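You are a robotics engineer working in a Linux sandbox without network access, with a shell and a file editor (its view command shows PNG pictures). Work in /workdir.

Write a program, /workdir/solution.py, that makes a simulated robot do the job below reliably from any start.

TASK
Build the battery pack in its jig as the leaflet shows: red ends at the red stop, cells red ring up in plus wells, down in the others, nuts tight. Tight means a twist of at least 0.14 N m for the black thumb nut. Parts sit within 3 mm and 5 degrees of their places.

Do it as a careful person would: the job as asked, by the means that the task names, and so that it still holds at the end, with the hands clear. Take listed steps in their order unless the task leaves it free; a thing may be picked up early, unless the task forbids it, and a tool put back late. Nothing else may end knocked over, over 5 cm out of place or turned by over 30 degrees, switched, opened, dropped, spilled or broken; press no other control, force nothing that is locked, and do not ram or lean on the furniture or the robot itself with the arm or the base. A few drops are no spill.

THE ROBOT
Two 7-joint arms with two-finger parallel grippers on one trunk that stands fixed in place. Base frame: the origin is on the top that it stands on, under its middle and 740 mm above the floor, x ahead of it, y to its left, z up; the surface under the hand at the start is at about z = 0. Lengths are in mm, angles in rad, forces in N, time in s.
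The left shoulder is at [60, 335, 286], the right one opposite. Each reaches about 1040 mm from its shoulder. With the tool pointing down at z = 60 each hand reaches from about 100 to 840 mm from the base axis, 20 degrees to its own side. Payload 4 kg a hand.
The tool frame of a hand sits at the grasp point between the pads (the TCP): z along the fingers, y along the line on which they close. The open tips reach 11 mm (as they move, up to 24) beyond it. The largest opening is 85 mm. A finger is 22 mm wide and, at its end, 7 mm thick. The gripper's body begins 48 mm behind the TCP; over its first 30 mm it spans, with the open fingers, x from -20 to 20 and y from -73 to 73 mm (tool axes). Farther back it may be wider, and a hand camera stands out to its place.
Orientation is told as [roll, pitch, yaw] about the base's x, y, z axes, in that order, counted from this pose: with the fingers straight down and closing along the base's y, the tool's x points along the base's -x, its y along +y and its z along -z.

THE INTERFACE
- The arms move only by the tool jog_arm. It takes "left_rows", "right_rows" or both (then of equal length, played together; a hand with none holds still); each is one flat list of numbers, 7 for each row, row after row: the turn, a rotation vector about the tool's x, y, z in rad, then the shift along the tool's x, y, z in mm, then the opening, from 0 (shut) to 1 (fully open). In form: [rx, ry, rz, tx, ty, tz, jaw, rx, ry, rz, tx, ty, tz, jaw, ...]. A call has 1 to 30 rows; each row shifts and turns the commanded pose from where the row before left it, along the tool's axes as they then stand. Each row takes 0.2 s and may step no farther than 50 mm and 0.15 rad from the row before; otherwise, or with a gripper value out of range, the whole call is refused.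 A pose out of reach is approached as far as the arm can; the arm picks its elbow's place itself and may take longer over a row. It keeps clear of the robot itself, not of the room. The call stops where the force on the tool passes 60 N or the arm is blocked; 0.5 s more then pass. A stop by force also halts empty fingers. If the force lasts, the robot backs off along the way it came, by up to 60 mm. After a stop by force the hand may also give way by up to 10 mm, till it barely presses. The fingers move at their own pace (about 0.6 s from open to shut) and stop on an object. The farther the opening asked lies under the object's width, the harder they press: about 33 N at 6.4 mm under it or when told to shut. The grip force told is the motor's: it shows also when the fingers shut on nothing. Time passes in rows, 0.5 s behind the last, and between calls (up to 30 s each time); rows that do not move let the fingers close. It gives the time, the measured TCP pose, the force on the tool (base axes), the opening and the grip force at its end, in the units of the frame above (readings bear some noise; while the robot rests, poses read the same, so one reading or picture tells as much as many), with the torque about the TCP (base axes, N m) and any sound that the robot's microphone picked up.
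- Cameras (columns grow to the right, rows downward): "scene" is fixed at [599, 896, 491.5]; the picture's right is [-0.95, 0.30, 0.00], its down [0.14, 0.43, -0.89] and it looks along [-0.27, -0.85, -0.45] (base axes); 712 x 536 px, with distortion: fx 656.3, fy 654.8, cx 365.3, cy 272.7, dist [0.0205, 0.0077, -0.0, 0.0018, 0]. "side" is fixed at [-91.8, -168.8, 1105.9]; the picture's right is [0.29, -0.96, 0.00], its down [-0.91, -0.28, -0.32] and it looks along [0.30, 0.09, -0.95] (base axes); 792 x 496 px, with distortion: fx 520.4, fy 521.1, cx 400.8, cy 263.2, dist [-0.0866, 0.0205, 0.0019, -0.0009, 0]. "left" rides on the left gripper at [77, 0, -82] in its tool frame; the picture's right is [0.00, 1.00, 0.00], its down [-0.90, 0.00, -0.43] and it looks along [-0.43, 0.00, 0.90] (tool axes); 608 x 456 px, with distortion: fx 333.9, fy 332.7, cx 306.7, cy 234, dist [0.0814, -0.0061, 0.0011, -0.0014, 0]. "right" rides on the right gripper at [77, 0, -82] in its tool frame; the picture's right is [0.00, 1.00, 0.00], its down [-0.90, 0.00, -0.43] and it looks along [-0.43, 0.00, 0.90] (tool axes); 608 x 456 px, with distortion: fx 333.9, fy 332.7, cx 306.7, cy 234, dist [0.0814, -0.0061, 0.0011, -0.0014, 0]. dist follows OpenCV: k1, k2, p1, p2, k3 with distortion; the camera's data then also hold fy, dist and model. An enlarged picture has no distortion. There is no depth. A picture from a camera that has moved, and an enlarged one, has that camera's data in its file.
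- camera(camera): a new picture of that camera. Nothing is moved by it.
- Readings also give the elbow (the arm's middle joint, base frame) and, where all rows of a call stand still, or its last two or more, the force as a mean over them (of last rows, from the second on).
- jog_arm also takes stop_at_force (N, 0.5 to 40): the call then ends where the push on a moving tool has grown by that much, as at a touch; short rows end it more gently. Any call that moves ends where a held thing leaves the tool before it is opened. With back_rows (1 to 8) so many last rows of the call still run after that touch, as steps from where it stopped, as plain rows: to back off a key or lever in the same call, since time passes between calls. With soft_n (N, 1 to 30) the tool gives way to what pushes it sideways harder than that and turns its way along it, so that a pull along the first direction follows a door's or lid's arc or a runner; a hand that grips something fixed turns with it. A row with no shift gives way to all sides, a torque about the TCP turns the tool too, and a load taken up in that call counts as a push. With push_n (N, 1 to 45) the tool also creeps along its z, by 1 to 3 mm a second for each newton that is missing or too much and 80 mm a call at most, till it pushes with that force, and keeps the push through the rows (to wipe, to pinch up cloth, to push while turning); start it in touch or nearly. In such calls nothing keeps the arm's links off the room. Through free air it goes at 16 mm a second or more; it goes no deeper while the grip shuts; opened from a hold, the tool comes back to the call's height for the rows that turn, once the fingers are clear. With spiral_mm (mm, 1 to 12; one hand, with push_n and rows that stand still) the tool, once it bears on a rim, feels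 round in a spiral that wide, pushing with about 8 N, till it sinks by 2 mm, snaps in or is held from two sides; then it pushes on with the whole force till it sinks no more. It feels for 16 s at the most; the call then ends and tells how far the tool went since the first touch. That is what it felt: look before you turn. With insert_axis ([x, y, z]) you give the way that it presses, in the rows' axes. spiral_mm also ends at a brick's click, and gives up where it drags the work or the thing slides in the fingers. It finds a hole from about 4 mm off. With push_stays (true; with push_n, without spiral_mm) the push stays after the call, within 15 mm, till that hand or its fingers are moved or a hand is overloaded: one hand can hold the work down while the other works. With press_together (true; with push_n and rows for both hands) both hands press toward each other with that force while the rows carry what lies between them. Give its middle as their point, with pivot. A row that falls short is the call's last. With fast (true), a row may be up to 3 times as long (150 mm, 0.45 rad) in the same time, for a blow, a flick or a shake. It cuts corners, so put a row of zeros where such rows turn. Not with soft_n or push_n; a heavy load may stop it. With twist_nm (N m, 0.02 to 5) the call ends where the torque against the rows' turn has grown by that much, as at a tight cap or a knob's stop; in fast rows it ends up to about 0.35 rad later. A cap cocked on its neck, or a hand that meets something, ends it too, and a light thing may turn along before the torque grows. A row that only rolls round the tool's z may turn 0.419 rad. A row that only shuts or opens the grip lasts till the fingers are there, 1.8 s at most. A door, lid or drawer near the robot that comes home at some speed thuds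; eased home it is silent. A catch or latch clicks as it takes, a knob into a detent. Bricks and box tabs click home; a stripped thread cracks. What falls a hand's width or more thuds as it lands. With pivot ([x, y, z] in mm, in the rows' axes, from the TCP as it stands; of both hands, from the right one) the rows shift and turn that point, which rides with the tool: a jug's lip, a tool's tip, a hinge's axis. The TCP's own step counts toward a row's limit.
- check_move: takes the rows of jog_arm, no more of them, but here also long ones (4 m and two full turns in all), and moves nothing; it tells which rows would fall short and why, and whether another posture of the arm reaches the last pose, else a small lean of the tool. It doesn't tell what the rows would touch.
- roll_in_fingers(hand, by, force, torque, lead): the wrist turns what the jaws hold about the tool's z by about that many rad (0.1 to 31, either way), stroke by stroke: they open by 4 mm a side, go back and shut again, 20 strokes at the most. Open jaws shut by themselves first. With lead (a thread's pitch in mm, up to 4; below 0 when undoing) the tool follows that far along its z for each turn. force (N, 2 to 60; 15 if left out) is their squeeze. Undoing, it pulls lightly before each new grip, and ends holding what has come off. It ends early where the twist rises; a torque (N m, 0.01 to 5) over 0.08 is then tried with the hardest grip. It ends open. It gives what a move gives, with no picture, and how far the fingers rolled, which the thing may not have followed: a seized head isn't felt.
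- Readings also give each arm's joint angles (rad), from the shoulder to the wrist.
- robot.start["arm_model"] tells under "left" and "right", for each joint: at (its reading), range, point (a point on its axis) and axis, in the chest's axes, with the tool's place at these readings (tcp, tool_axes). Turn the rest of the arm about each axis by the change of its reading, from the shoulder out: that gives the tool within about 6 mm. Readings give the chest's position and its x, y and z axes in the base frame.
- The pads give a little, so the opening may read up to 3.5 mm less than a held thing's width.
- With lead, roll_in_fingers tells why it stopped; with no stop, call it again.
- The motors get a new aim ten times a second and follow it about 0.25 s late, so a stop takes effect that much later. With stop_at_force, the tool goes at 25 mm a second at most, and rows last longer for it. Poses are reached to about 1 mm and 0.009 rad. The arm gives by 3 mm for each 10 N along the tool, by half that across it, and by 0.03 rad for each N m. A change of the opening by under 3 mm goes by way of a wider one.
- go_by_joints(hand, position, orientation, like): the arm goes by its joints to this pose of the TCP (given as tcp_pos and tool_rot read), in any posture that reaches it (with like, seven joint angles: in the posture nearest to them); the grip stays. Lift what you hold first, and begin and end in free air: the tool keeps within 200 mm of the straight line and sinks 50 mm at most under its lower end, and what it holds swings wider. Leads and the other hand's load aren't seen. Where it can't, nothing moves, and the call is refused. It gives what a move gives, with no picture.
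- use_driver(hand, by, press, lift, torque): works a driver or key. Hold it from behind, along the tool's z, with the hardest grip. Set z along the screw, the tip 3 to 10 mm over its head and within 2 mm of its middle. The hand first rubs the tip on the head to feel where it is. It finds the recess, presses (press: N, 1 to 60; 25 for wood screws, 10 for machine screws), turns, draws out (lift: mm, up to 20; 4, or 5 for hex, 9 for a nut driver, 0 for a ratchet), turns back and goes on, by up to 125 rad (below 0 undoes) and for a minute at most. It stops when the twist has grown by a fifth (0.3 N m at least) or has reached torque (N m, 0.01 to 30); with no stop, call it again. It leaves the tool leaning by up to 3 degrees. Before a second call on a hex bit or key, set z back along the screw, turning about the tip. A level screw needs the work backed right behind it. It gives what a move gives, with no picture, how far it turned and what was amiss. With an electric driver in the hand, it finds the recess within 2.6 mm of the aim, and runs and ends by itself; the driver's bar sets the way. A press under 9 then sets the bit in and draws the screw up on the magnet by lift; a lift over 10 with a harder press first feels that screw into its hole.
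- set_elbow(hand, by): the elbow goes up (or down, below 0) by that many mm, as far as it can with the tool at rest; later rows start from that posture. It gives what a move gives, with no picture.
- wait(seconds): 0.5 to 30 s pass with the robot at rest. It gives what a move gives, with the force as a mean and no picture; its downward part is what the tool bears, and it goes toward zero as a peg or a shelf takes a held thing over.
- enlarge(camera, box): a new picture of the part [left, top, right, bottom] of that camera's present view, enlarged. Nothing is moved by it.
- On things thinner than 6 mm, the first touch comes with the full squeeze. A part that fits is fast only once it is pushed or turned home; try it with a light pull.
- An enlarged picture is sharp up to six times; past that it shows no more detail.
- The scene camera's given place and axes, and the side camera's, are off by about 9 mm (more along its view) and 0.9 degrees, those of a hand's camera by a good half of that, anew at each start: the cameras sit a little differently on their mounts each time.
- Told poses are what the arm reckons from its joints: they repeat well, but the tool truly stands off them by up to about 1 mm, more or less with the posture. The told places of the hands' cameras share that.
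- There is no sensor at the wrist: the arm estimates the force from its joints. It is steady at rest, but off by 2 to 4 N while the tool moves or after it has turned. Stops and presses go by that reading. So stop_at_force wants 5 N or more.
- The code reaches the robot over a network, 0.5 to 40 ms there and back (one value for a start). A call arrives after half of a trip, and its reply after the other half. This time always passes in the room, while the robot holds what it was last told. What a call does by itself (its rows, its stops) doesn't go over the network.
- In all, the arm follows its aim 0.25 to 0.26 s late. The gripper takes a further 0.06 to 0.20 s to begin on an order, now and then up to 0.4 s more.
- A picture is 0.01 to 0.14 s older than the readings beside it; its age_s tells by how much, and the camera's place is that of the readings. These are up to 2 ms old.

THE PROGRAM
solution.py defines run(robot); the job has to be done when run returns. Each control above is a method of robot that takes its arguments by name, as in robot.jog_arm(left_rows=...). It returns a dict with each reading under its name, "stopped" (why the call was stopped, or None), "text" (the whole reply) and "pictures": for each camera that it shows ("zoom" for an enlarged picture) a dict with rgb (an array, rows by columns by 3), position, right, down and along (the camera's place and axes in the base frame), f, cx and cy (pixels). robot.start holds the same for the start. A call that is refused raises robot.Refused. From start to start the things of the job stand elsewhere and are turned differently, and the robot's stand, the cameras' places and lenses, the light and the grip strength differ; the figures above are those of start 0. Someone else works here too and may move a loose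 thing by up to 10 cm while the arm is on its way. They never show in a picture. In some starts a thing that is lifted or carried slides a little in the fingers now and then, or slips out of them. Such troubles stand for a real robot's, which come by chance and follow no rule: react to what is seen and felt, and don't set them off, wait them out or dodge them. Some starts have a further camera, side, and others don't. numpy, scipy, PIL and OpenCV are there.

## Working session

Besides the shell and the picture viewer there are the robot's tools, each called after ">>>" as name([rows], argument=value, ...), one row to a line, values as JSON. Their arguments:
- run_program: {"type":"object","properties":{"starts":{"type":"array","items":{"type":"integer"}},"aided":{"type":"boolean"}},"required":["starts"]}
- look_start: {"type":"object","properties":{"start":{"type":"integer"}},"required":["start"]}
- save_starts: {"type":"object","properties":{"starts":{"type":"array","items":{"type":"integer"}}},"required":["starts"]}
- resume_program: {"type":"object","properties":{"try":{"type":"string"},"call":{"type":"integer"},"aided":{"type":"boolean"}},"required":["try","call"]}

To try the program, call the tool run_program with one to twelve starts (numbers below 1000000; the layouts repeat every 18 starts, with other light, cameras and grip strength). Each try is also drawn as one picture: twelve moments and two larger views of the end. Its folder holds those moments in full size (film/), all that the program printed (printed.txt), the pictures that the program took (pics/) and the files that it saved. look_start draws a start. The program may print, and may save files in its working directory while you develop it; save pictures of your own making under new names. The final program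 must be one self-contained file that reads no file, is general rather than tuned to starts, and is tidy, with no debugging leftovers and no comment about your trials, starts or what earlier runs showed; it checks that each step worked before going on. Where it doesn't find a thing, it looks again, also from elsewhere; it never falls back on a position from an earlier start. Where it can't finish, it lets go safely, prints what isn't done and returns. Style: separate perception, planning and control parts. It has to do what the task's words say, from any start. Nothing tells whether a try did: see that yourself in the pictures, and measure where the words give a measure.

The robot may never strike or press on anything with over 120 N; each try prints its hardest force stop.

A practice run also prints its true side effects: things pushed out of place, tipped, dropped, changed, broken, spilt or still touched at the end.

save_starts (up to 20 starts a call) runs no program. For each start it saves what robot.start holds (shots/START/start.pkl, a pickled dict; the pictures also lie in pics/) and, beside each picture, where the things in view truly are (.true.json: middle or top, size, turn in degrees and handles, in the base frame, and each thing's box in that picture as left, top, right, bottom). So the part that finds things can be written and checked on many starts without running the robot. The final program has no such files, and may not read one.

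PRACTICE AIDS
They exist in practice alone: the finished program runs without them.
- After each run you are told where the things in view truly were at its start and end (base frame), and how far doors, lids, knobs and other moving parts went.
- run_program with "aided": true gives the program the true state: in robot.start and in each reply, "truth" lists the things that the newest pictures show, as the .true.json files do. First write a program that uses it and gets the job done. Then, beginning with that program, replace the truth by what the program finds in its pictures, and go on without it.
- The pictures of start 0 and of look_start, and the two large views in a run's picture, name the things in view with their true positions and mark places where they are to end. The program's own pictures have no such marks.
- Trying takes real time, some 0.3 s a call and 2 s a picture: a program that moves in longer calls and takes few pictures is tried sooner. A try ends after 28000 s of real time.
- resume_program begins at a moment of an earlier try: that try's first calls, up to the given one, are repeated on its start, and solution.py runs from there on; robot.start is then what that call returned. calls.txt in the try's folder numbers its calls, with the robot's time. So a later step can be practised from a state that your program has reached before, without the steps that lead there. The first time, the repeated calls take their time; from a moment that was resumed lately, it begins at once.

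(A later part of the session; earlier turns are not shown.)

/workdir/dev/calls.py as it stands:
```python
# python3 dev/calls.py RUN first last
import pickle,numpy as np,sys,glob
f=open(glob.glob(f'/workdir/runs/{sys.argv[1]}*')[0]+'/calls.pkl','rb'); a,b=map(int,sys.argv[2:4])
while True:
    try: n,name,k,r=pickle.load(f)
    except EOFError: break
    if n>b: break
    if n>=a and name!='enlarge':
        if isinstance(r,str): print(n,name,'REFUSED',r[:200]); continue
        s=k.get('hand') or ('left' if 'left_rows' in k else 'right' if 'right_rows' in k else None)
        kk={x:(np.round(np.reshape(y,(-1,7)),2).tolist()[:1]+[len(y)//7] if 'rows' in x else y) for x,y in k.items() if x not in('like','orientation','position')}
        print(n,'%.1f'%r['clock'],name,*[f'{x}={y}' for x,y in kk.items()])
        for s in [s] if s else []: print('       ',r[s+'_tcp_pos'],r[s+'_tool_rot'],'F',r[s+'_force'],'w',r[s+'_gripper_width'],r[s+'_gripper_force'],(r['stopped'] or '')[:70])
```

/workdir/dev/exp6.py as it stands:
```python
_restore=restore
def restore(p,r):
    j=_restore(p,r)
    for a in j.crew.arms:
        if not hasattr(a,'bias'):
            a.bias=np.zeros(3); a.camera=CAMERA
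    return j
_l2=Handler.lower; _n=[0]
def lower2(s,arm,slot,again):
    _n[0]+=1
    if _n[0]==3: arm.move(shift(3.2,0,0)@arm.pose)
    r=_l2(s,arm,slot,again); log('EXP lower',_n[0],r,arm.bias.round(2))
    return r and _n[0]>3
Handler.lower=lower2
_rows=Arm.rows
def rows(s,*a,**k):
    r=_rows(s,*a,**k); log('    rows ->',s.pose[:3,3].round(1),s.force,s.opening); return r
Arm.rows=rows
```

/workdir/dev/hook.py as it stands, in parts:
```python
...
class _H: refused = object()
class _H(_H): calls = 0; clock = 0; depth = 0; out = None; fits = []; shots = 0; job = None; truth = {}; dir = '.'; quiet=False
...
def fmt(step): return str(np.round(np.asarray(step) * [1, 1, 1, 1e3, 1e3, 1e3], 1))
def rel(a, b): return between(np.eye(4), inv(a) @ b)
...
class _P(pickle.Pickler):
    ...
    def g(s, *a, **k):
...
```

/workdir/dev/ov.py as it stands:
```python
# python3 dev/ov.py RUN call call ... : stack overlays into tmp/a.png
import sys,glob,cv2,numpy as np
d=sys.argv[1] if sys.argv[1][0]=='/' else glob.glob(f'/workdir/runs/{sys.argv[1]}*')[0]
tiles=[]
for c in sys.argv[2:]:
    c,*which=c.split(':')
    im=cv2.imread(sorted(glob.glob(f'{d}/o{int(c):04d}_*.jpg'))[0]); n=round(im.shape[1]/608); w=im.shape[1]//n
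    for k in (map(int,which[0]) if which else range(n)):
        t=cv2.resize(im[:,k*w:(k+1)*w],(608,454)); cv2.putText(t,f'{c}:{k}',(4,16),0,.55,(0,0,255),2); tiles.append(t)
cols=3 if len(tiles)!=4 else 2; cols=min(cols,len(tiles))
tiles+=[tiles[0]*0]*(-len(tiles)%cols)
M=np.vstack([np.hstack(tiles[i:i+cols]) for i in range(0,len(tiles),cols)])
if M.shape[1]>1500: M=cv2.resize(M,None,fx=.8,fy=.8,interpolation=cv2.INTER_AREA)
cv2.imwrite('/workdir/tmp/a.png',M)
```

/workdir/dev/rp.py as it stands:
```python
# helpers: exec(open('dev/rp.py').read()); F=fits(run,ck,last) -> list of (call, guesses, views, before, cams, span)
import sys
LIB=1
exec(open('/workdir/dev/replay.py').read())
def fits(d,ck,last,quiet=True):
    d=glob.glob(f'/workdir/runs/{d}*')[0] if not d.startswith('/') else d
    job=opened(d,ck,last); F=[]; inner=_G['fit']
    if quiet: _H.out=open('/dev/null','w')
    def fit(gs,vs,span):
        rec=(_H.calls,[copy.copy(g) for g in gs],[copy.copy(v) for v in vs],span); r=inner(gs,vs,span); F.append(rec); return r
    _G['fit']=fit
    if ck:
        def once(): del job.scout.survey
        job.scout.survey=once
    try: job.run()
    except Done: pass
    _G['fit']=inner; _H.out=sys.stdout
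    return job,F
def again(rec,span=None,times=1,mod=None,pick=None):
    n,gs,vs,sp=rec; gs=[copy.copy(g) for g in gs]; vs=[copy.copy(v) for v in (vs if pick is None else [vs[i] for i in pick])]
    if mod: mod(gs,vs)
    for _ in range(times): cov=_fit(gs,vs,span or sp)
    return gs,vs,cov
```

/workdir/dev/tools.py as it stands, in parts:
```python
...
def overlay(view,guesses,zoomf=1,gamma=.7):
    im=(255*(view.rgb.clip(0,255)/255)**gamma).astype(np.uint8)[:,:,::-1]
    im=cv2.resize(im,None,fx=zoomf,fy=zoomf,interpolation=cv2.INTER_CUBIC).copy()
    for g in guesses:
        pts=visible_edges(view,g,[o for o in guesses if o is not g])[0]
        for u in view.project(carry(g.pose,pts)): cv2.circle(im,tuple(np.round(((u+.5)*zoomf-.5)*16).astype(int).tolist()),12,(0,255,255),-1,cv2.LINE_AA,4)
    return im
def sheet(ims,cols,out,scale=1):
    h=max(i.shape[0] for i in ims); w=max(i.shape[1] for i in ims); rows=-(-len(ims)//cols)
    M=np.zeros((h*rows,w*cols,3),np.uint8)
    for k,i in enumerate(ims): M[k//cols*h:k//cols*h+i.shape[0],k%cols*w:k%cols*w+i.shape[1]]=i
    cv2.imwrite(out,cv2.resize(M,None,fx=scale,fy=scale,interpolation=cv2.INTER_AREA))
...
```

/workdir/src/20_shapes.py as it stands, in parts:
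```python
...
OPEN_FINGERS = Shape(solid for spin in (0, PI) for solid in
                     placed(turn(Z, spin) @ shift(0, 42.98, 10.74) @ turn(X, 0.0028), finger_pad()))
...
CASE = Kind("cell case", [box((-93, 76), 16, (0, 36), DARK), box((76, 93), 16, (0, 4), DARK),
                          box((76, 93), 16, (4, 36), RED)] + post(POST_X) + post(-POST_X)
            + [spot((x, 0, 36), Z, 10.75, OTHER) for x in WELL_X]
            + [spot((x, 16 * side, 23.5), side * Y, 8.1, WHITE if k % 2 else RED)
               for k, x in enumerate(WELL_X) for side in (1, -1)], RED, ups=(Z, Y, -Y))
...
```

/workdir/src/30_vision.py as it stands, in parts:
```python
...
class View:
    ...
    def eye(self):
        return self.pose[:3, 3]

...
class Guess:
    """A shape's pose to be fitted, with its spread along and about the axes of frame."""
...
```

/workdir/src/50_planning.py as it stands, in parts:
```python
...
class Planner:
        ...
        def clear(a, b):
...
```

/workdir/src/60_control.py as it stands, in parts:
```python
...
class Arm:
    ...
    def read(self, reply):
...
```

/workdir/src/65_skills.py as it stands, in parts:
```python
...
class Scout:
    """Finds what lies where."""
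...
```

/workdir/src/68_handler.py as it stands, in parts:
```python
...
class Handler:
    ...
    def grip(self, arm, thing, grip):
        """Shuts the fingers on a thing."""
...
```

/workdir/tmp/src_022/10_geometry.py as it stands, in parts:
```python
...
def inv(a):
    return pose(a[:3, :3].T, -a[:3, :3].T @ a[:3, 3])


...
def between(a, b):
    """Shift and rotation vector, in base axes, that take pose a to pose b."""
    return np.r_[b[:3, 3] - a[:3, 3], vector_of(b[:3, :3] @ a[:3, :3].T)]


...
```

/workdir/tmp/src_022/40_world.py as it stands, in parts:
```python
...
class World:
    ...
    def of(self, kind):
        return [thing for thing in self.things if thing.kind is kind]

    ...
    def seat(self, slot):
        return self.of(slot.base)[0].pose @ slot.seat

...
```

```bash
cd /workdir; python3 dev/calls.py 023_start29 836 891 | grep -A1 "jog\|roll" | grep "^    " | cut -c1-100 | awk 'NR%2==1'; python3 dev/ov.py 023_start29 840:12 861:1 881:12 894 900
```

```text
        [360.8, -225.5, 145.8] [0.019, -0.044, 1.536] F [-0.6, -0.3, 0.2] w 19.6 26.4 
        [360.8, -224.8, 140.2] [0.021, -0.042, 2.538] F [-0.3, -2.5, 0.0] w 18.5 27.3 
        [360.3, -225.2, 151.2] [0.014, -0.035, 1.538] F [0.7, 0.2, -1.2] w 18.5 27.1 
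        [360.3, -226.1, 138.7] [0.023, -0.068, 1.534] F [0.1, -0.4, 1.4] w 18.5 26.6 stopped in row 
        [361.5, -222.4, 149.5] [0.023, -0.075, 2.534] F [-0.8, 1.7, 0.3] w 18.5 26.6 
        [360.3, -221.2, 146.4] [0.017, -0.08, 1.532] F [0.8, 0.5, -0.1] w 18.5 26.5 
        [363.9, -222.3, 146.1] [0.019, -0.08, 1.532] F [1.1, -0.2, 1.2] w 18.5 26.8 
        [360.8, -222.8, 141.3] [0.028, -0.082, 2.538] F [-0.4, 1.2, -0.2] w 18.5 26.4 
        [360.3, -220.6, 149.4] [0.021, -0.082, 1.53] F [0.1, 0.4, 0.2] w 18.5 27.0 
        [360.9, -220.0, 146.1] [0.014, -0.089, 1.532] F [-0.2, 0.0, -0.4] w 18.5 26.0 
        [360.2, -219.8, 139.2] [0.012, -0.089, 1.531] F [0.5, -0.1, -0.6] w 18.5 0.4 
        [360.7, -227.6, 138.1] [0.033, 0.077, -0.923] F [1.0, -4.1, 0.0] w 28.8 0.0 
        [359.6, -228.0, 162.2] [0.033, 0.077, -0.923] F [0.7, -4.4, -1.4] w 28.8 0.1 
        [362.5, -227.4, 176.0] [0.033, 0.077, -0.925] F [1.1, -5.0, -1.3] w 28.8 0.1 
```

View /workdir/tmp/a.png

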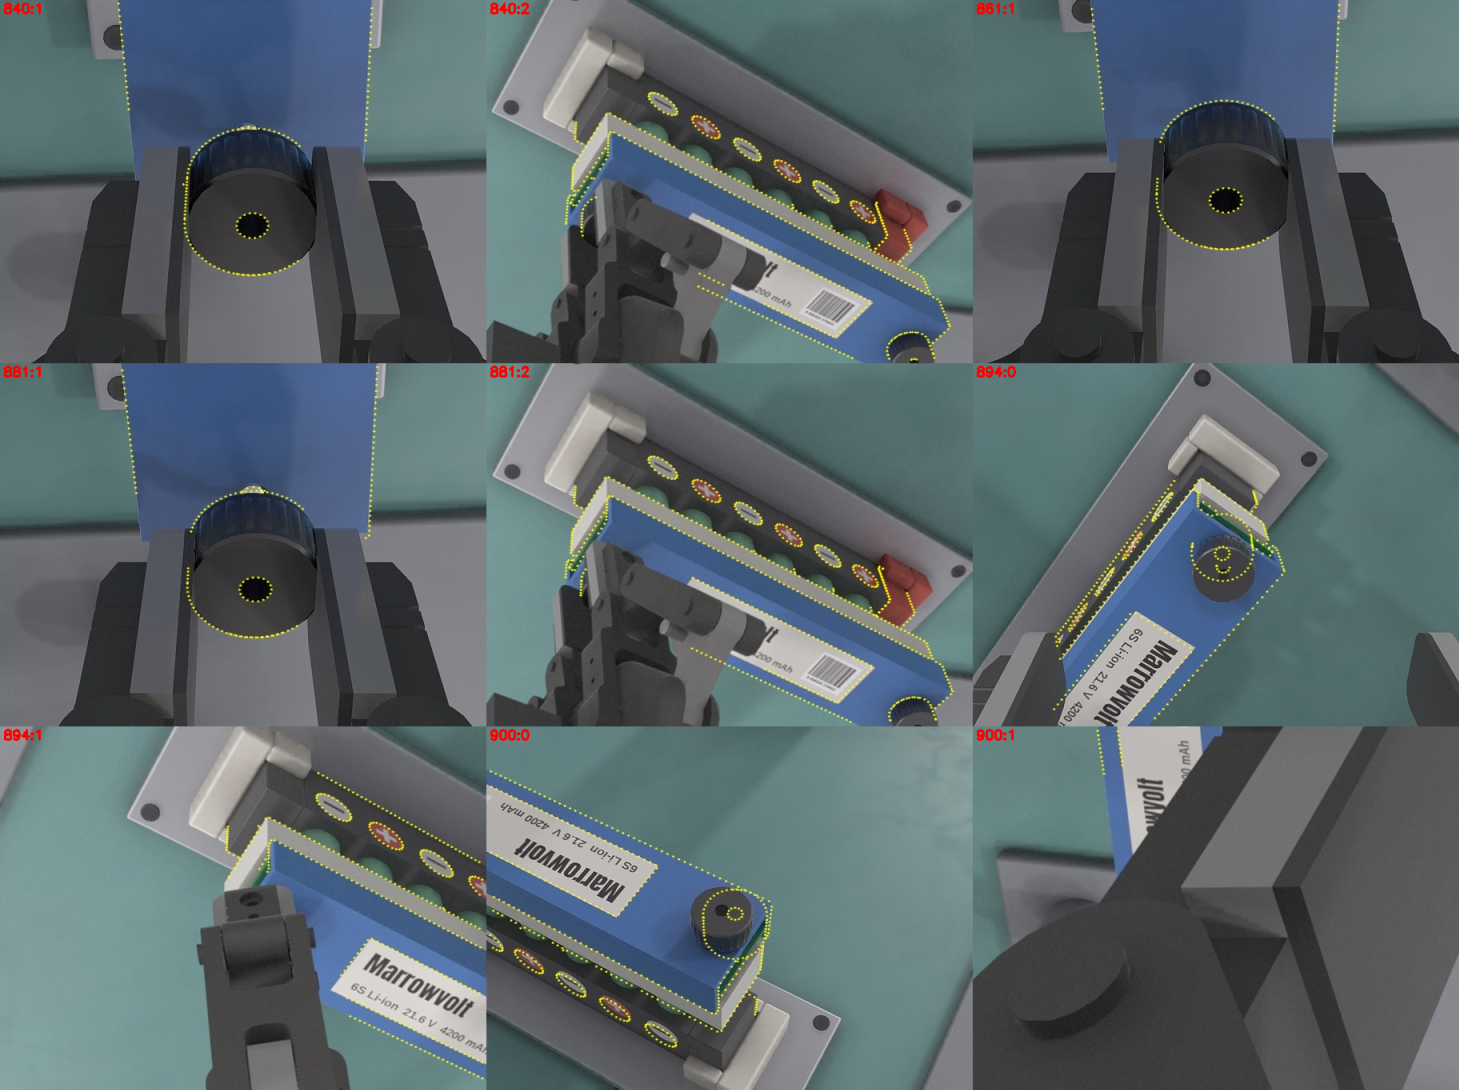

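```bash
cd /workdir; sed -n 73,100p src/40_world.py; cat > tmp/r4.py <<'E'
exec(open('dev/rp.py').read())
exec(open('dev/exp6.py').read())
_ss=Scout.sight_slot
def ss(s,arm,obs,slot):
    _ss(s,arm,obs,slot); print(_H.calls,'seat',s.world.seat(slot)[:3,3].round(1),'case',fmt(rel(np.eye(4),s.world.of(CASE)[0].pose)),'nut in tool',fmt(rel(np.eye(4),inv(arm.grip.pose))))
Scout.sight_slot=ss
_f0=_fit
def _fit(gs,vs,span):
    b=[g.pose for g in gs]; c=vs[-1].pose; r=_f0(gs,vs,span)
    print('     ',*['%.2f/%d %s'%(g.support,g.count,fmt(between(p,g.pose))) for g,p in zip(gs,b)],'cam',fmt(between(c,vs[-1].pose)),'doubt',gs[0].doubt[:3].round(2),gs[-1].doubt[:3].round(2)); return r
job,F=fits('023_start29',819,895)
E
python3 tmp/r4.py
```

```text
    def base(self, slot):
        """What a slot's part is set on: those things, and their shape as one."""
        first = self.of(slot.base)[0]
        things = [first] + [t for t in self.things if t.state == "seated" and t not in (first, slot.thing)
                            and first.kind is CASE]
        return things, Shape(s for t in things for s in placed(inv(first.pose) @ t.pose, t.kind.solids))

    def place_base(self, slot, where):
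        """Corrects the pose of a slot's base, and of all that sits on it."""
        things = self.base(slot)[0]
        change = where @ inv(things[0].pose)
        for thing in things:
            thing.pose = change @ thing.pose

    def add_board_rest(self):
        """A board that lies high over the parts holder hides the rest under it."""
        for board in self.of(BOARD):
            if 13 < board.pose[2, 3] < 24 and board.pose[2, 2] > 0.99 and not self.of(BOARD_REST):
                under = shift(board.pose[:3, 3] * [1, 1, 0]) @ turn(Z, heading(board.pose))
                self.things.append(Thing(BOARD_REST, under))

    def levels(self, view, pixel):
        """The heights on which a thing seen at a pixel may lie."""
        ray = view.rays([pixel])
        reach = Shape(self.solids()).cast(view.eye, ray)[0][0]
        top = view.eye[2] + reach * ray[0, 2] if reach < np.inf else 0
        return [0, 7] + [top] * bool(14 < top < 130)

      0.87/84 [ -1.6   0.3  -1.   -1.8 -14.7   0. ] cam [ 0. -0.  0. -0. -0. -0.] doubt [0.08 0.18 0.2 ] [0.08 0.18 0.2 ]
      0.79/131 [ -1.4  -1.7   1.8 -23.6 -10.4   0.6] 0.81/615 [ 0.4 -0.3 -1.1 -2.5  0.5 24.2] cam [-1.4  3.8  1.8  9.7 -0.7 19.9] doubt [0.08 0.17 0.18] [0.17 0.17 0.17]
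      0.81/133 [-0.   0.4 -0.4  5.  -1.3 -0.1] 0.84/641 [ 0.1  0.  -0.1 -0.3 -0.2  0.6] cam [-0.8  1.5  0.1 -1.8 -1.3  3. ] doubt [0.08 0.17 0.18] [0.18 0.17 0.17]
830 seat [ 359.5 -225.4  107.8] case [  361.6  -309.7     6.8    -2.5    -1.9 -1544.5] nut in tool [   0.     1.4   25.9 3019.7 -861.6  -72.8]
      0.79/130 [ -1.4   0.3  -0.3   0.6 -14.8   0. ] 0.85/608 [-0.4  1.5 -1.  -2.7  0.5 -2.6] cam [-1.2  3.   0.9 11.5  1.2 17. ] doubt [0.08 0.16 0.16] [0.18 0.19 0.13]
      0.80/131 [ 0.   0.1 -0.1  2.7 -1.5  0. ] 0.86/615 [ 0.  -0.  -0.  -0.5 -0.1  0.6] cam [-0.4  1.  -0.3 -1.5 -0.1  2.3] doubt [0.08 0.15 0.16] [0.17 0.19 0.13]
835 seat [ 359.2 -223.9  107.9] case [  361.2  -308.2     7.     -2.9    -2.1 -1546.4] nut in tool [   -0.3     1.4    26.4 -3016.1   860.6    68.6]
      0.76/126 [ -1.4  -0.2   0.2  -2.6 -12.1   0. ] 0.85/610 [ 0.1 -0.1 -1.  -3.1  0.6  1.2] cam [-1.3  2.8  0.9 12.2  1.2 18.3] doubt [0.08 0.16 0.17] [0.18 0.17 0.13]
      0.77/127 [ 0.   0.2 -0.2  2.7 -1.1 -0.1] 0.86/622 [ 0.  -0.  -0.  -0.3 -0.1  0.5] cam [-0.4  1.  -0.2 -1.5 -0.1  2.4] doubt [0.08 0.16 0.16] [0.17 0.17 0.13]
840 seat [ 359.2 -223.9  107.9] case [  361.4  -308.2     6.9    -3.1    -2.2 -1544.7] nut in tool [   -0.3     1.4    26.3 -3018.8   861.3    66.6]
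      0.72/119 [ -1.4  -0.1   0.9 -35.7 -16.8   1.3] 0.87/632 [-0.5  0.9 -1.  -3.2  0.6  1.9] cam [-1.4  3.   1.1 12.1  1.2 19. ] doubt [0.09 0.17 0.18] [0.17 0.18 0.14]
      0.74/122 [ 0.   0.3 -0.3  3.7 -3.4  0.1] 0.88/643 [ 0.   0.  -0.1 -0.2 -0.   0.6] cam [-0.5  1.4 -0.1 -1.8 -0.4  2.6] doubt [0.09 0.16 0.16] [0.17 0.18 0.14]
848 seat [ 358.5 -223.   107.9] case [  360.9  -307.3     7.     -3.2    -2.2 -1542.1] nut in tool [   -0.5     1.4    25.7 -3018.    862.4   117.6]
      0.74/122 [ -1.4  -0.1   0.1  -3.1 -17.4   0.2] 0.84/619 [-0.  -0.1 -1.1 -3.8  0.6 -0.9] cam [-1.3  2.7  1.  12.5  1.4 18.4] doubt [0.09 0.16 0.16] [0.17 0.18 0.13]
      0.75/123 [ 0.   0.1 -0.1 -0.  -3.3  0. ] 0.86/627 [ 0.  -0.1  0.  -0.9 -0.1  0.5] cam [-0.4  0.9 -0.1 -1.4 -0.3  1.9] doubt [0.09 0.17 0.16] [0.17 0.17 0.13]
853 seat [ 358.6 -223.   107.7] case [  360.9  -307.5     6.9    -4.1    -3.3 -1542.5] nut in tool [  -0.5    1.4   25.7 3018.1 -862.5 -121. ]
      0.60/106 [  -2.     1.4   -6.  -240.8  -11.5   11.4] 0.84/613 [ 0.1 -0.5 -1.2 -4.2  0.2  0.8] cam [-0.7  1.7  0.4 12.9  2.9 17.6] doubt [0.08 0.18 0.19] [0.17 0.19 0.14]
      0.55/99 [ 0.1 -0.6  0.5 12.2 -8.6  1.5] 0.84/610 [ 0.1 -1.   0.  -0.9 -0.   0.4] cam [-0.2 -0.  -0.1 -1.3  0.2  2. ] doubt [0.09 0.19 0.2 ] [0.17 0.18 0.14]
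      0.59/108 [ -1.7   3.3  -6.1 -92.9  -9.5   4.4] 0.83/605 [ 0.1 -0.5 -1.2 -4.2  0.1  0.8] cam [-0.7  1.5  0.5 13.   2.9 17.6] doubt [0.08 0.17 0.18] [0.17 0.17 0.13]
      0.70/107 [  0.2  -0.2   0.4 215.  -10.   -5.3] 0.84/604 [ 0.  -1.   0.  -1.  -0.   0.4] cam [-0.2 -0.1 -0.1 -1.2  0.1  1.9] doubt [0.09 0.17 0.17] [0.17 0.17 0.13]
      0.29/45 [  -0.4    1.    -0.8 -165.     3.6    4.3] 0.81/608 [ 0.1 -1.4 -1.2 -3.8  0.1  0.6] cam [-0.8  1.1  0.3 12.   2.9 18.2] doubt [0.13 0.23 0.21] [0.17 0.18 0.14]
      0.36/56 [-0.9  0.3  0.9 93.  -9.1 -2.3] 0.82/618 [ 0.   0.   0.  -0.9 -0.1  0.5] cam [-0.3  0.6  0.1 -0.5 -0.2  1.7] doubt [0.12 0.22 0.21] [0.17 0.18 0.14]
      0.72/106 [ -1.3  -0.7   0.2 135.5 -21.7  -3.1] 0.87/624 [ 0.1 -0.  -1.3 -3.4  0.1  0.8] cam [-1.   2.6  0.5 12.3  2.4 18.3] doubt [0.09 0.19 0.19] [0.17 0.2  0.13]
      0.72/107 [ 0.   0.3 -0.3  4.  -4.1 -0. ] 0.90/645 [ 0.  -0.  -0.  -0.1 -0.1  0.4] cam [-0.4  1.3 -0.2 -2.  -0.   2.4] doubt [0.09 0.18 0.19] [0.17 0.2  0.13]
861 seat [ 358.6 -223.2  107.6] case [  361.   -307.5     6.7    -2.8    -2.8 -1541.3] nut in tool [   3.9    1.3   25.5 3015.4 -860.  -135.4]
      0.74/111 [ -1.3  -0.4   0.4  -8.1 -15.    0.3] 0.86/628 [-0.   0.3 -1.1 -4.   0.1 -1.1] cam [-0.7  2.3  0.5 13.   2.7 17.1] doubt [0.09 0.17 0.17] [0.17 0.18 0.14]
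      0.73/110 [ 0.   0.1 -0.1  0.4 -3.1  0. ] 0.86/628 [ 0.  -0.1  0.  -0.9 -0.1  0.5] cam [-0.2  0.7 -0.  -0.9  0.1  1.6] doubt [0.09 0.18 0.18] [0.17 0.18 0.14]
866 seat [ 358.6 -222.8  107.7] case [  361.   -307.3     7.     -3.9    -3.8 -1541.8] nut in tool [   4.2    1.3   25.1 3011.  -858.8 -144.8]
      0.72/109 [ -1.3  -0.1   0.1   0.2 -12.7   0.1] 0.86/638 [-0.1  0.3 -1.1 -3.6  0.2 -0.3] cam [-0.8  2.6  0.7 12.9  2.7 17.6] doubt [0.09 0.18 0.18] [0.17 0.18 0.14]
      0.74/111 [ 0.   0.2 -0.2  1.7 -3.3  0. ] 0.86/638 [ 0.  -0.  -0.  -0.6 -0.1  0.5] cam [-0.3  0.9 -0.1 -1.2  0.   2. ] doubt [0.09 0.18 0.18] [0.17 0.18 0.14]
876 seat [ 358.5 -222.6  107.8] case [  361.   -307.      6.9    -3.4    -3.2 -1541.6] nut in tool [   4.1    1.3   25.2 3009.6 -858.3 -139.9]
      0.74/111 [ -1.3  -0.    0.1  -3.5 -16.1   0.1] 0.86/628 [-0.4 -0.3 -1.2 -4.   0.1 -0.9] cam [-1.   2.4  0.6 12.9  2.9 17.3] doubt [0.08 0.17 0.17] [0.17 0.18 0.13]
      0.75/112 [ 0.   0.1 -0.1  0.7 -3.1  0. ] 0.86/631 [ 0.  -0.1  0.  -1.  -0.2  0.5] cam [-0.3  0.8 -0.1 -1.3 -0.1  1.7] doubt [0.08 0.17 0.17] [0.17 0.18 0.13]
881 seat [ 358.2 -222.9  107.6] case [  360.7  -307.4     6.9    -3.9    -3.9 -1542. ] nut in tool [   4.1    1.3   25.2 3011.9 -859.3 -144.5]
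      0.45/25 [  0.3   0.3  -3.8   3.3 -21.8   0. ] 0.81/518 [  1.3  -3.1   0.9  -1.5   5.3 -18.3] cam [-1.2  0.4  0.7  6.1 -3.2  9.5] doubt [0.47 0.42 0.96] [0.39 0.38 0.4 ]
      0.49/27 [  0.6  -0.2  -0.7   2.9 -14.9   0. ] 0.85/546 [ 0.1 -0.1  0.1 -1.4  3.8  4.8] cam [-0.2 -0.2 -0.3  2.6  1.9  5.5] doubt [0.45 0.41 0.93] [0.39 0.38 0.4 ]
```

```bash
cd /workdir; grep -h "mounts" runs/0[12]*/log.txt | awk '{$1="";$2="";print}' | sort -u | head -50; cat > dev/t_mount.py <<'E'
# python3 dev/t_mount.py RUN : redo the camera calibration of a run
exec(open('dev/rp.py').read())
PAIRS=[]; _cm=camera_mount
def camera_mount(told,pairs):
    PAIRS.append((told,pairs))
    if len(PAIRS)==2: raise Done
    return np.eye(4)
def pairs_of(run):
    PAIRS.clear(); fits(run,0,200); return list(PAIRS)
E
cat > tmp/r5.py <<'E'
exec(open('dev/t_mount.py').read())
for side,(told,pairs) in zip('lr',pairs_of('022_start29')):
    if side=='l':
        _f0=_fit
        def _fit(gs,vs,span):
            r=_f0(gs,vs,span); print('   ',len(vs),span,'%.2f/%d'%(gs[0].support,gs[0].count),fmt(rel(told,vs[0].pose))); return r
    m=_cm(told,pairs); print(side,fmt(rel(np.eye(4),m)))
    if side=='l':
        vs=[pairs[0][0]]+pairs[0][1]+[pairs[1][0]]+pairs[1][1]
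        for v in vs: v.pose=told@m
        sheet([overlay(v,[Guess(OPEN_FINGERS,np.eye(4),None)]) for v in vs[:3]+vs[3:]],3,'tmp/a.png')
E
python3 tmp/r5.py
```

```text
  mounts [ -0.4 -0.3 1.7 -10.8 -0.9 4.5] [-0.7 -3.1 0.4 -8.6 1.5 1. ]
  mounts [ -3.1 0.1 -10.1 12.5 -10. -29.2] [ -0.2 -0.9 -6.2 -12.6 8.4 4.4]
  mounts [ -3.3 -2.7 -9.3 -13.2 4.8 -3. ] [-0. 1.4 6.7 -5.2 -4. 0.9]
  mounts [ 1.2 -1. -9.4 -8.8 -4. 4.9] [ 0.1 3.8 4.1 -2.7 8.5 -0.3]
  mounts [ 1.2 3.7 -0.6 0.7 1.8 -5. ] [ 4.3 -0.3 9.7 -0.1 3. 6.9]
  mounts [ 1.6 1.5 -7.3 -7.3 -7.9 -8. ] [ -1. -1.4 -10.2 -6.3 4.1 6.7]
  mounts [ 3.4 1.3 -0.1 2.3 -11.1 1.1] [-2.5 0.4 1.2 3.8 2.3 1.7]
  mounts [ 4. -5.6 -3.2 -0.2 7. 7.2] [-1.9 1.7 5.3 0.6 -9.6 7.6]
  mounts [ 5.5 -2.5 5.4 -0.8 3. 9.5] [-2. 0.5 -4.9 -0.9 3.8 5.4]
  mounts [-0.7 -2.8 2.5 -7.4 6.1 1.6] [-0.9 -0.1 -9.9 5.4 11.2 1.3]
  mounts [-3.1 -1.7 -2.7 -0.1 1.9 8.1] [ -3. -3.2 5.5 -13.3 5.2 5.5]
  mounts [-3.8 -3.9 -4.8 4. 7.3 -0.9] [-1.9 2.2 -2.5 4.2 -8.2 3.4]
  mounts [-3.8 -3.9 -4.8 4. 7.3 -0.9] [-1.9 2.2 -2.5 4.3 -8.3 3.5]
  mounts [-7. -2.2 -2. 0.7 8.4 3.7] [-0.1 -1. -0.2 4.1 -5.7 -0.7]
  mounts [4. 2.8 0.8 1.4 1. 3.8] [-0.9 2.7 -3.9 -1.1 7.1 3.7]
    3 10.0 0.43/336 [  0.4  -2.7  -1.8 -10.6  -5.    2.3]
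    6 2.0 0.33/619 [ -0.7  -3.2  -1.4 -13.1  -0.9  -7.7]
    6 2.0 0.37/658 [  1.3  -4.4  -0.2 -21.8  -6.2  17.5]
    3 10.0 0.44/335 [  2.   -3.8  -0.2 -16.3  -9.1  23.8]
    6 2.0 0.39/689 [  2.4  -4.2  -0.1 -19.  -12.1  25. ]
    6 2.0 0.33/541 [  2.7  -5.4   3.8 -11.6 -17.   22.6]
    3 10.0 0.53/429 [-2.6 -1.8 -9.9 -3.7 -1.7 -8.5]
    6 2.0 0.43/851 [ -4.   -2.2 -10.   -9.3   4.  -19.2]
    6 2.0 0.40/786 [ -4.3  -0.9 -13.  -10.4   4.8 -22.6]
l [ -4.   -2.2 -10.   -9.3   4.  -19.2]
    3 10.0 0.86/717 [ -0.1  -0.7  -6.  -12.4   8.6   4.1]
    6 2.0 0.85/1685 [ -0.2  -0.9  -6.  -12.6   8.4   4.4]
    6 2.0 0.85/1685 [ -0.2  -0.9  -6.  -12.6   8.4   4.4]
    3 10.0 0.67/568 [ -0.2  -2.4  -2.3 -12.3   8.6   3.3]
    6 2.0 0.66/1313 [ -0.2  -2.6  -2.4 -13.    8.5   4.6]
    6 2.0 0.68/1325 [ -0.2  -2.7  -2.1 -12.9   8.6   4.8]
    3 10.0 0.86/718 [ -0.2  -0.7  -6.  -12.5   8.8   4. ]
    6 2.0 0.85/1684 [ -0.2  -0.9  -6.  -12.6   8.5   4.4]
    6 2.0 0.68/1336 [ -0.2   0.3  -8.4 -12.7   8.5   4.5]
r [ -0.2  -0.9  -6.  -12.6   8.4   4.4]
```

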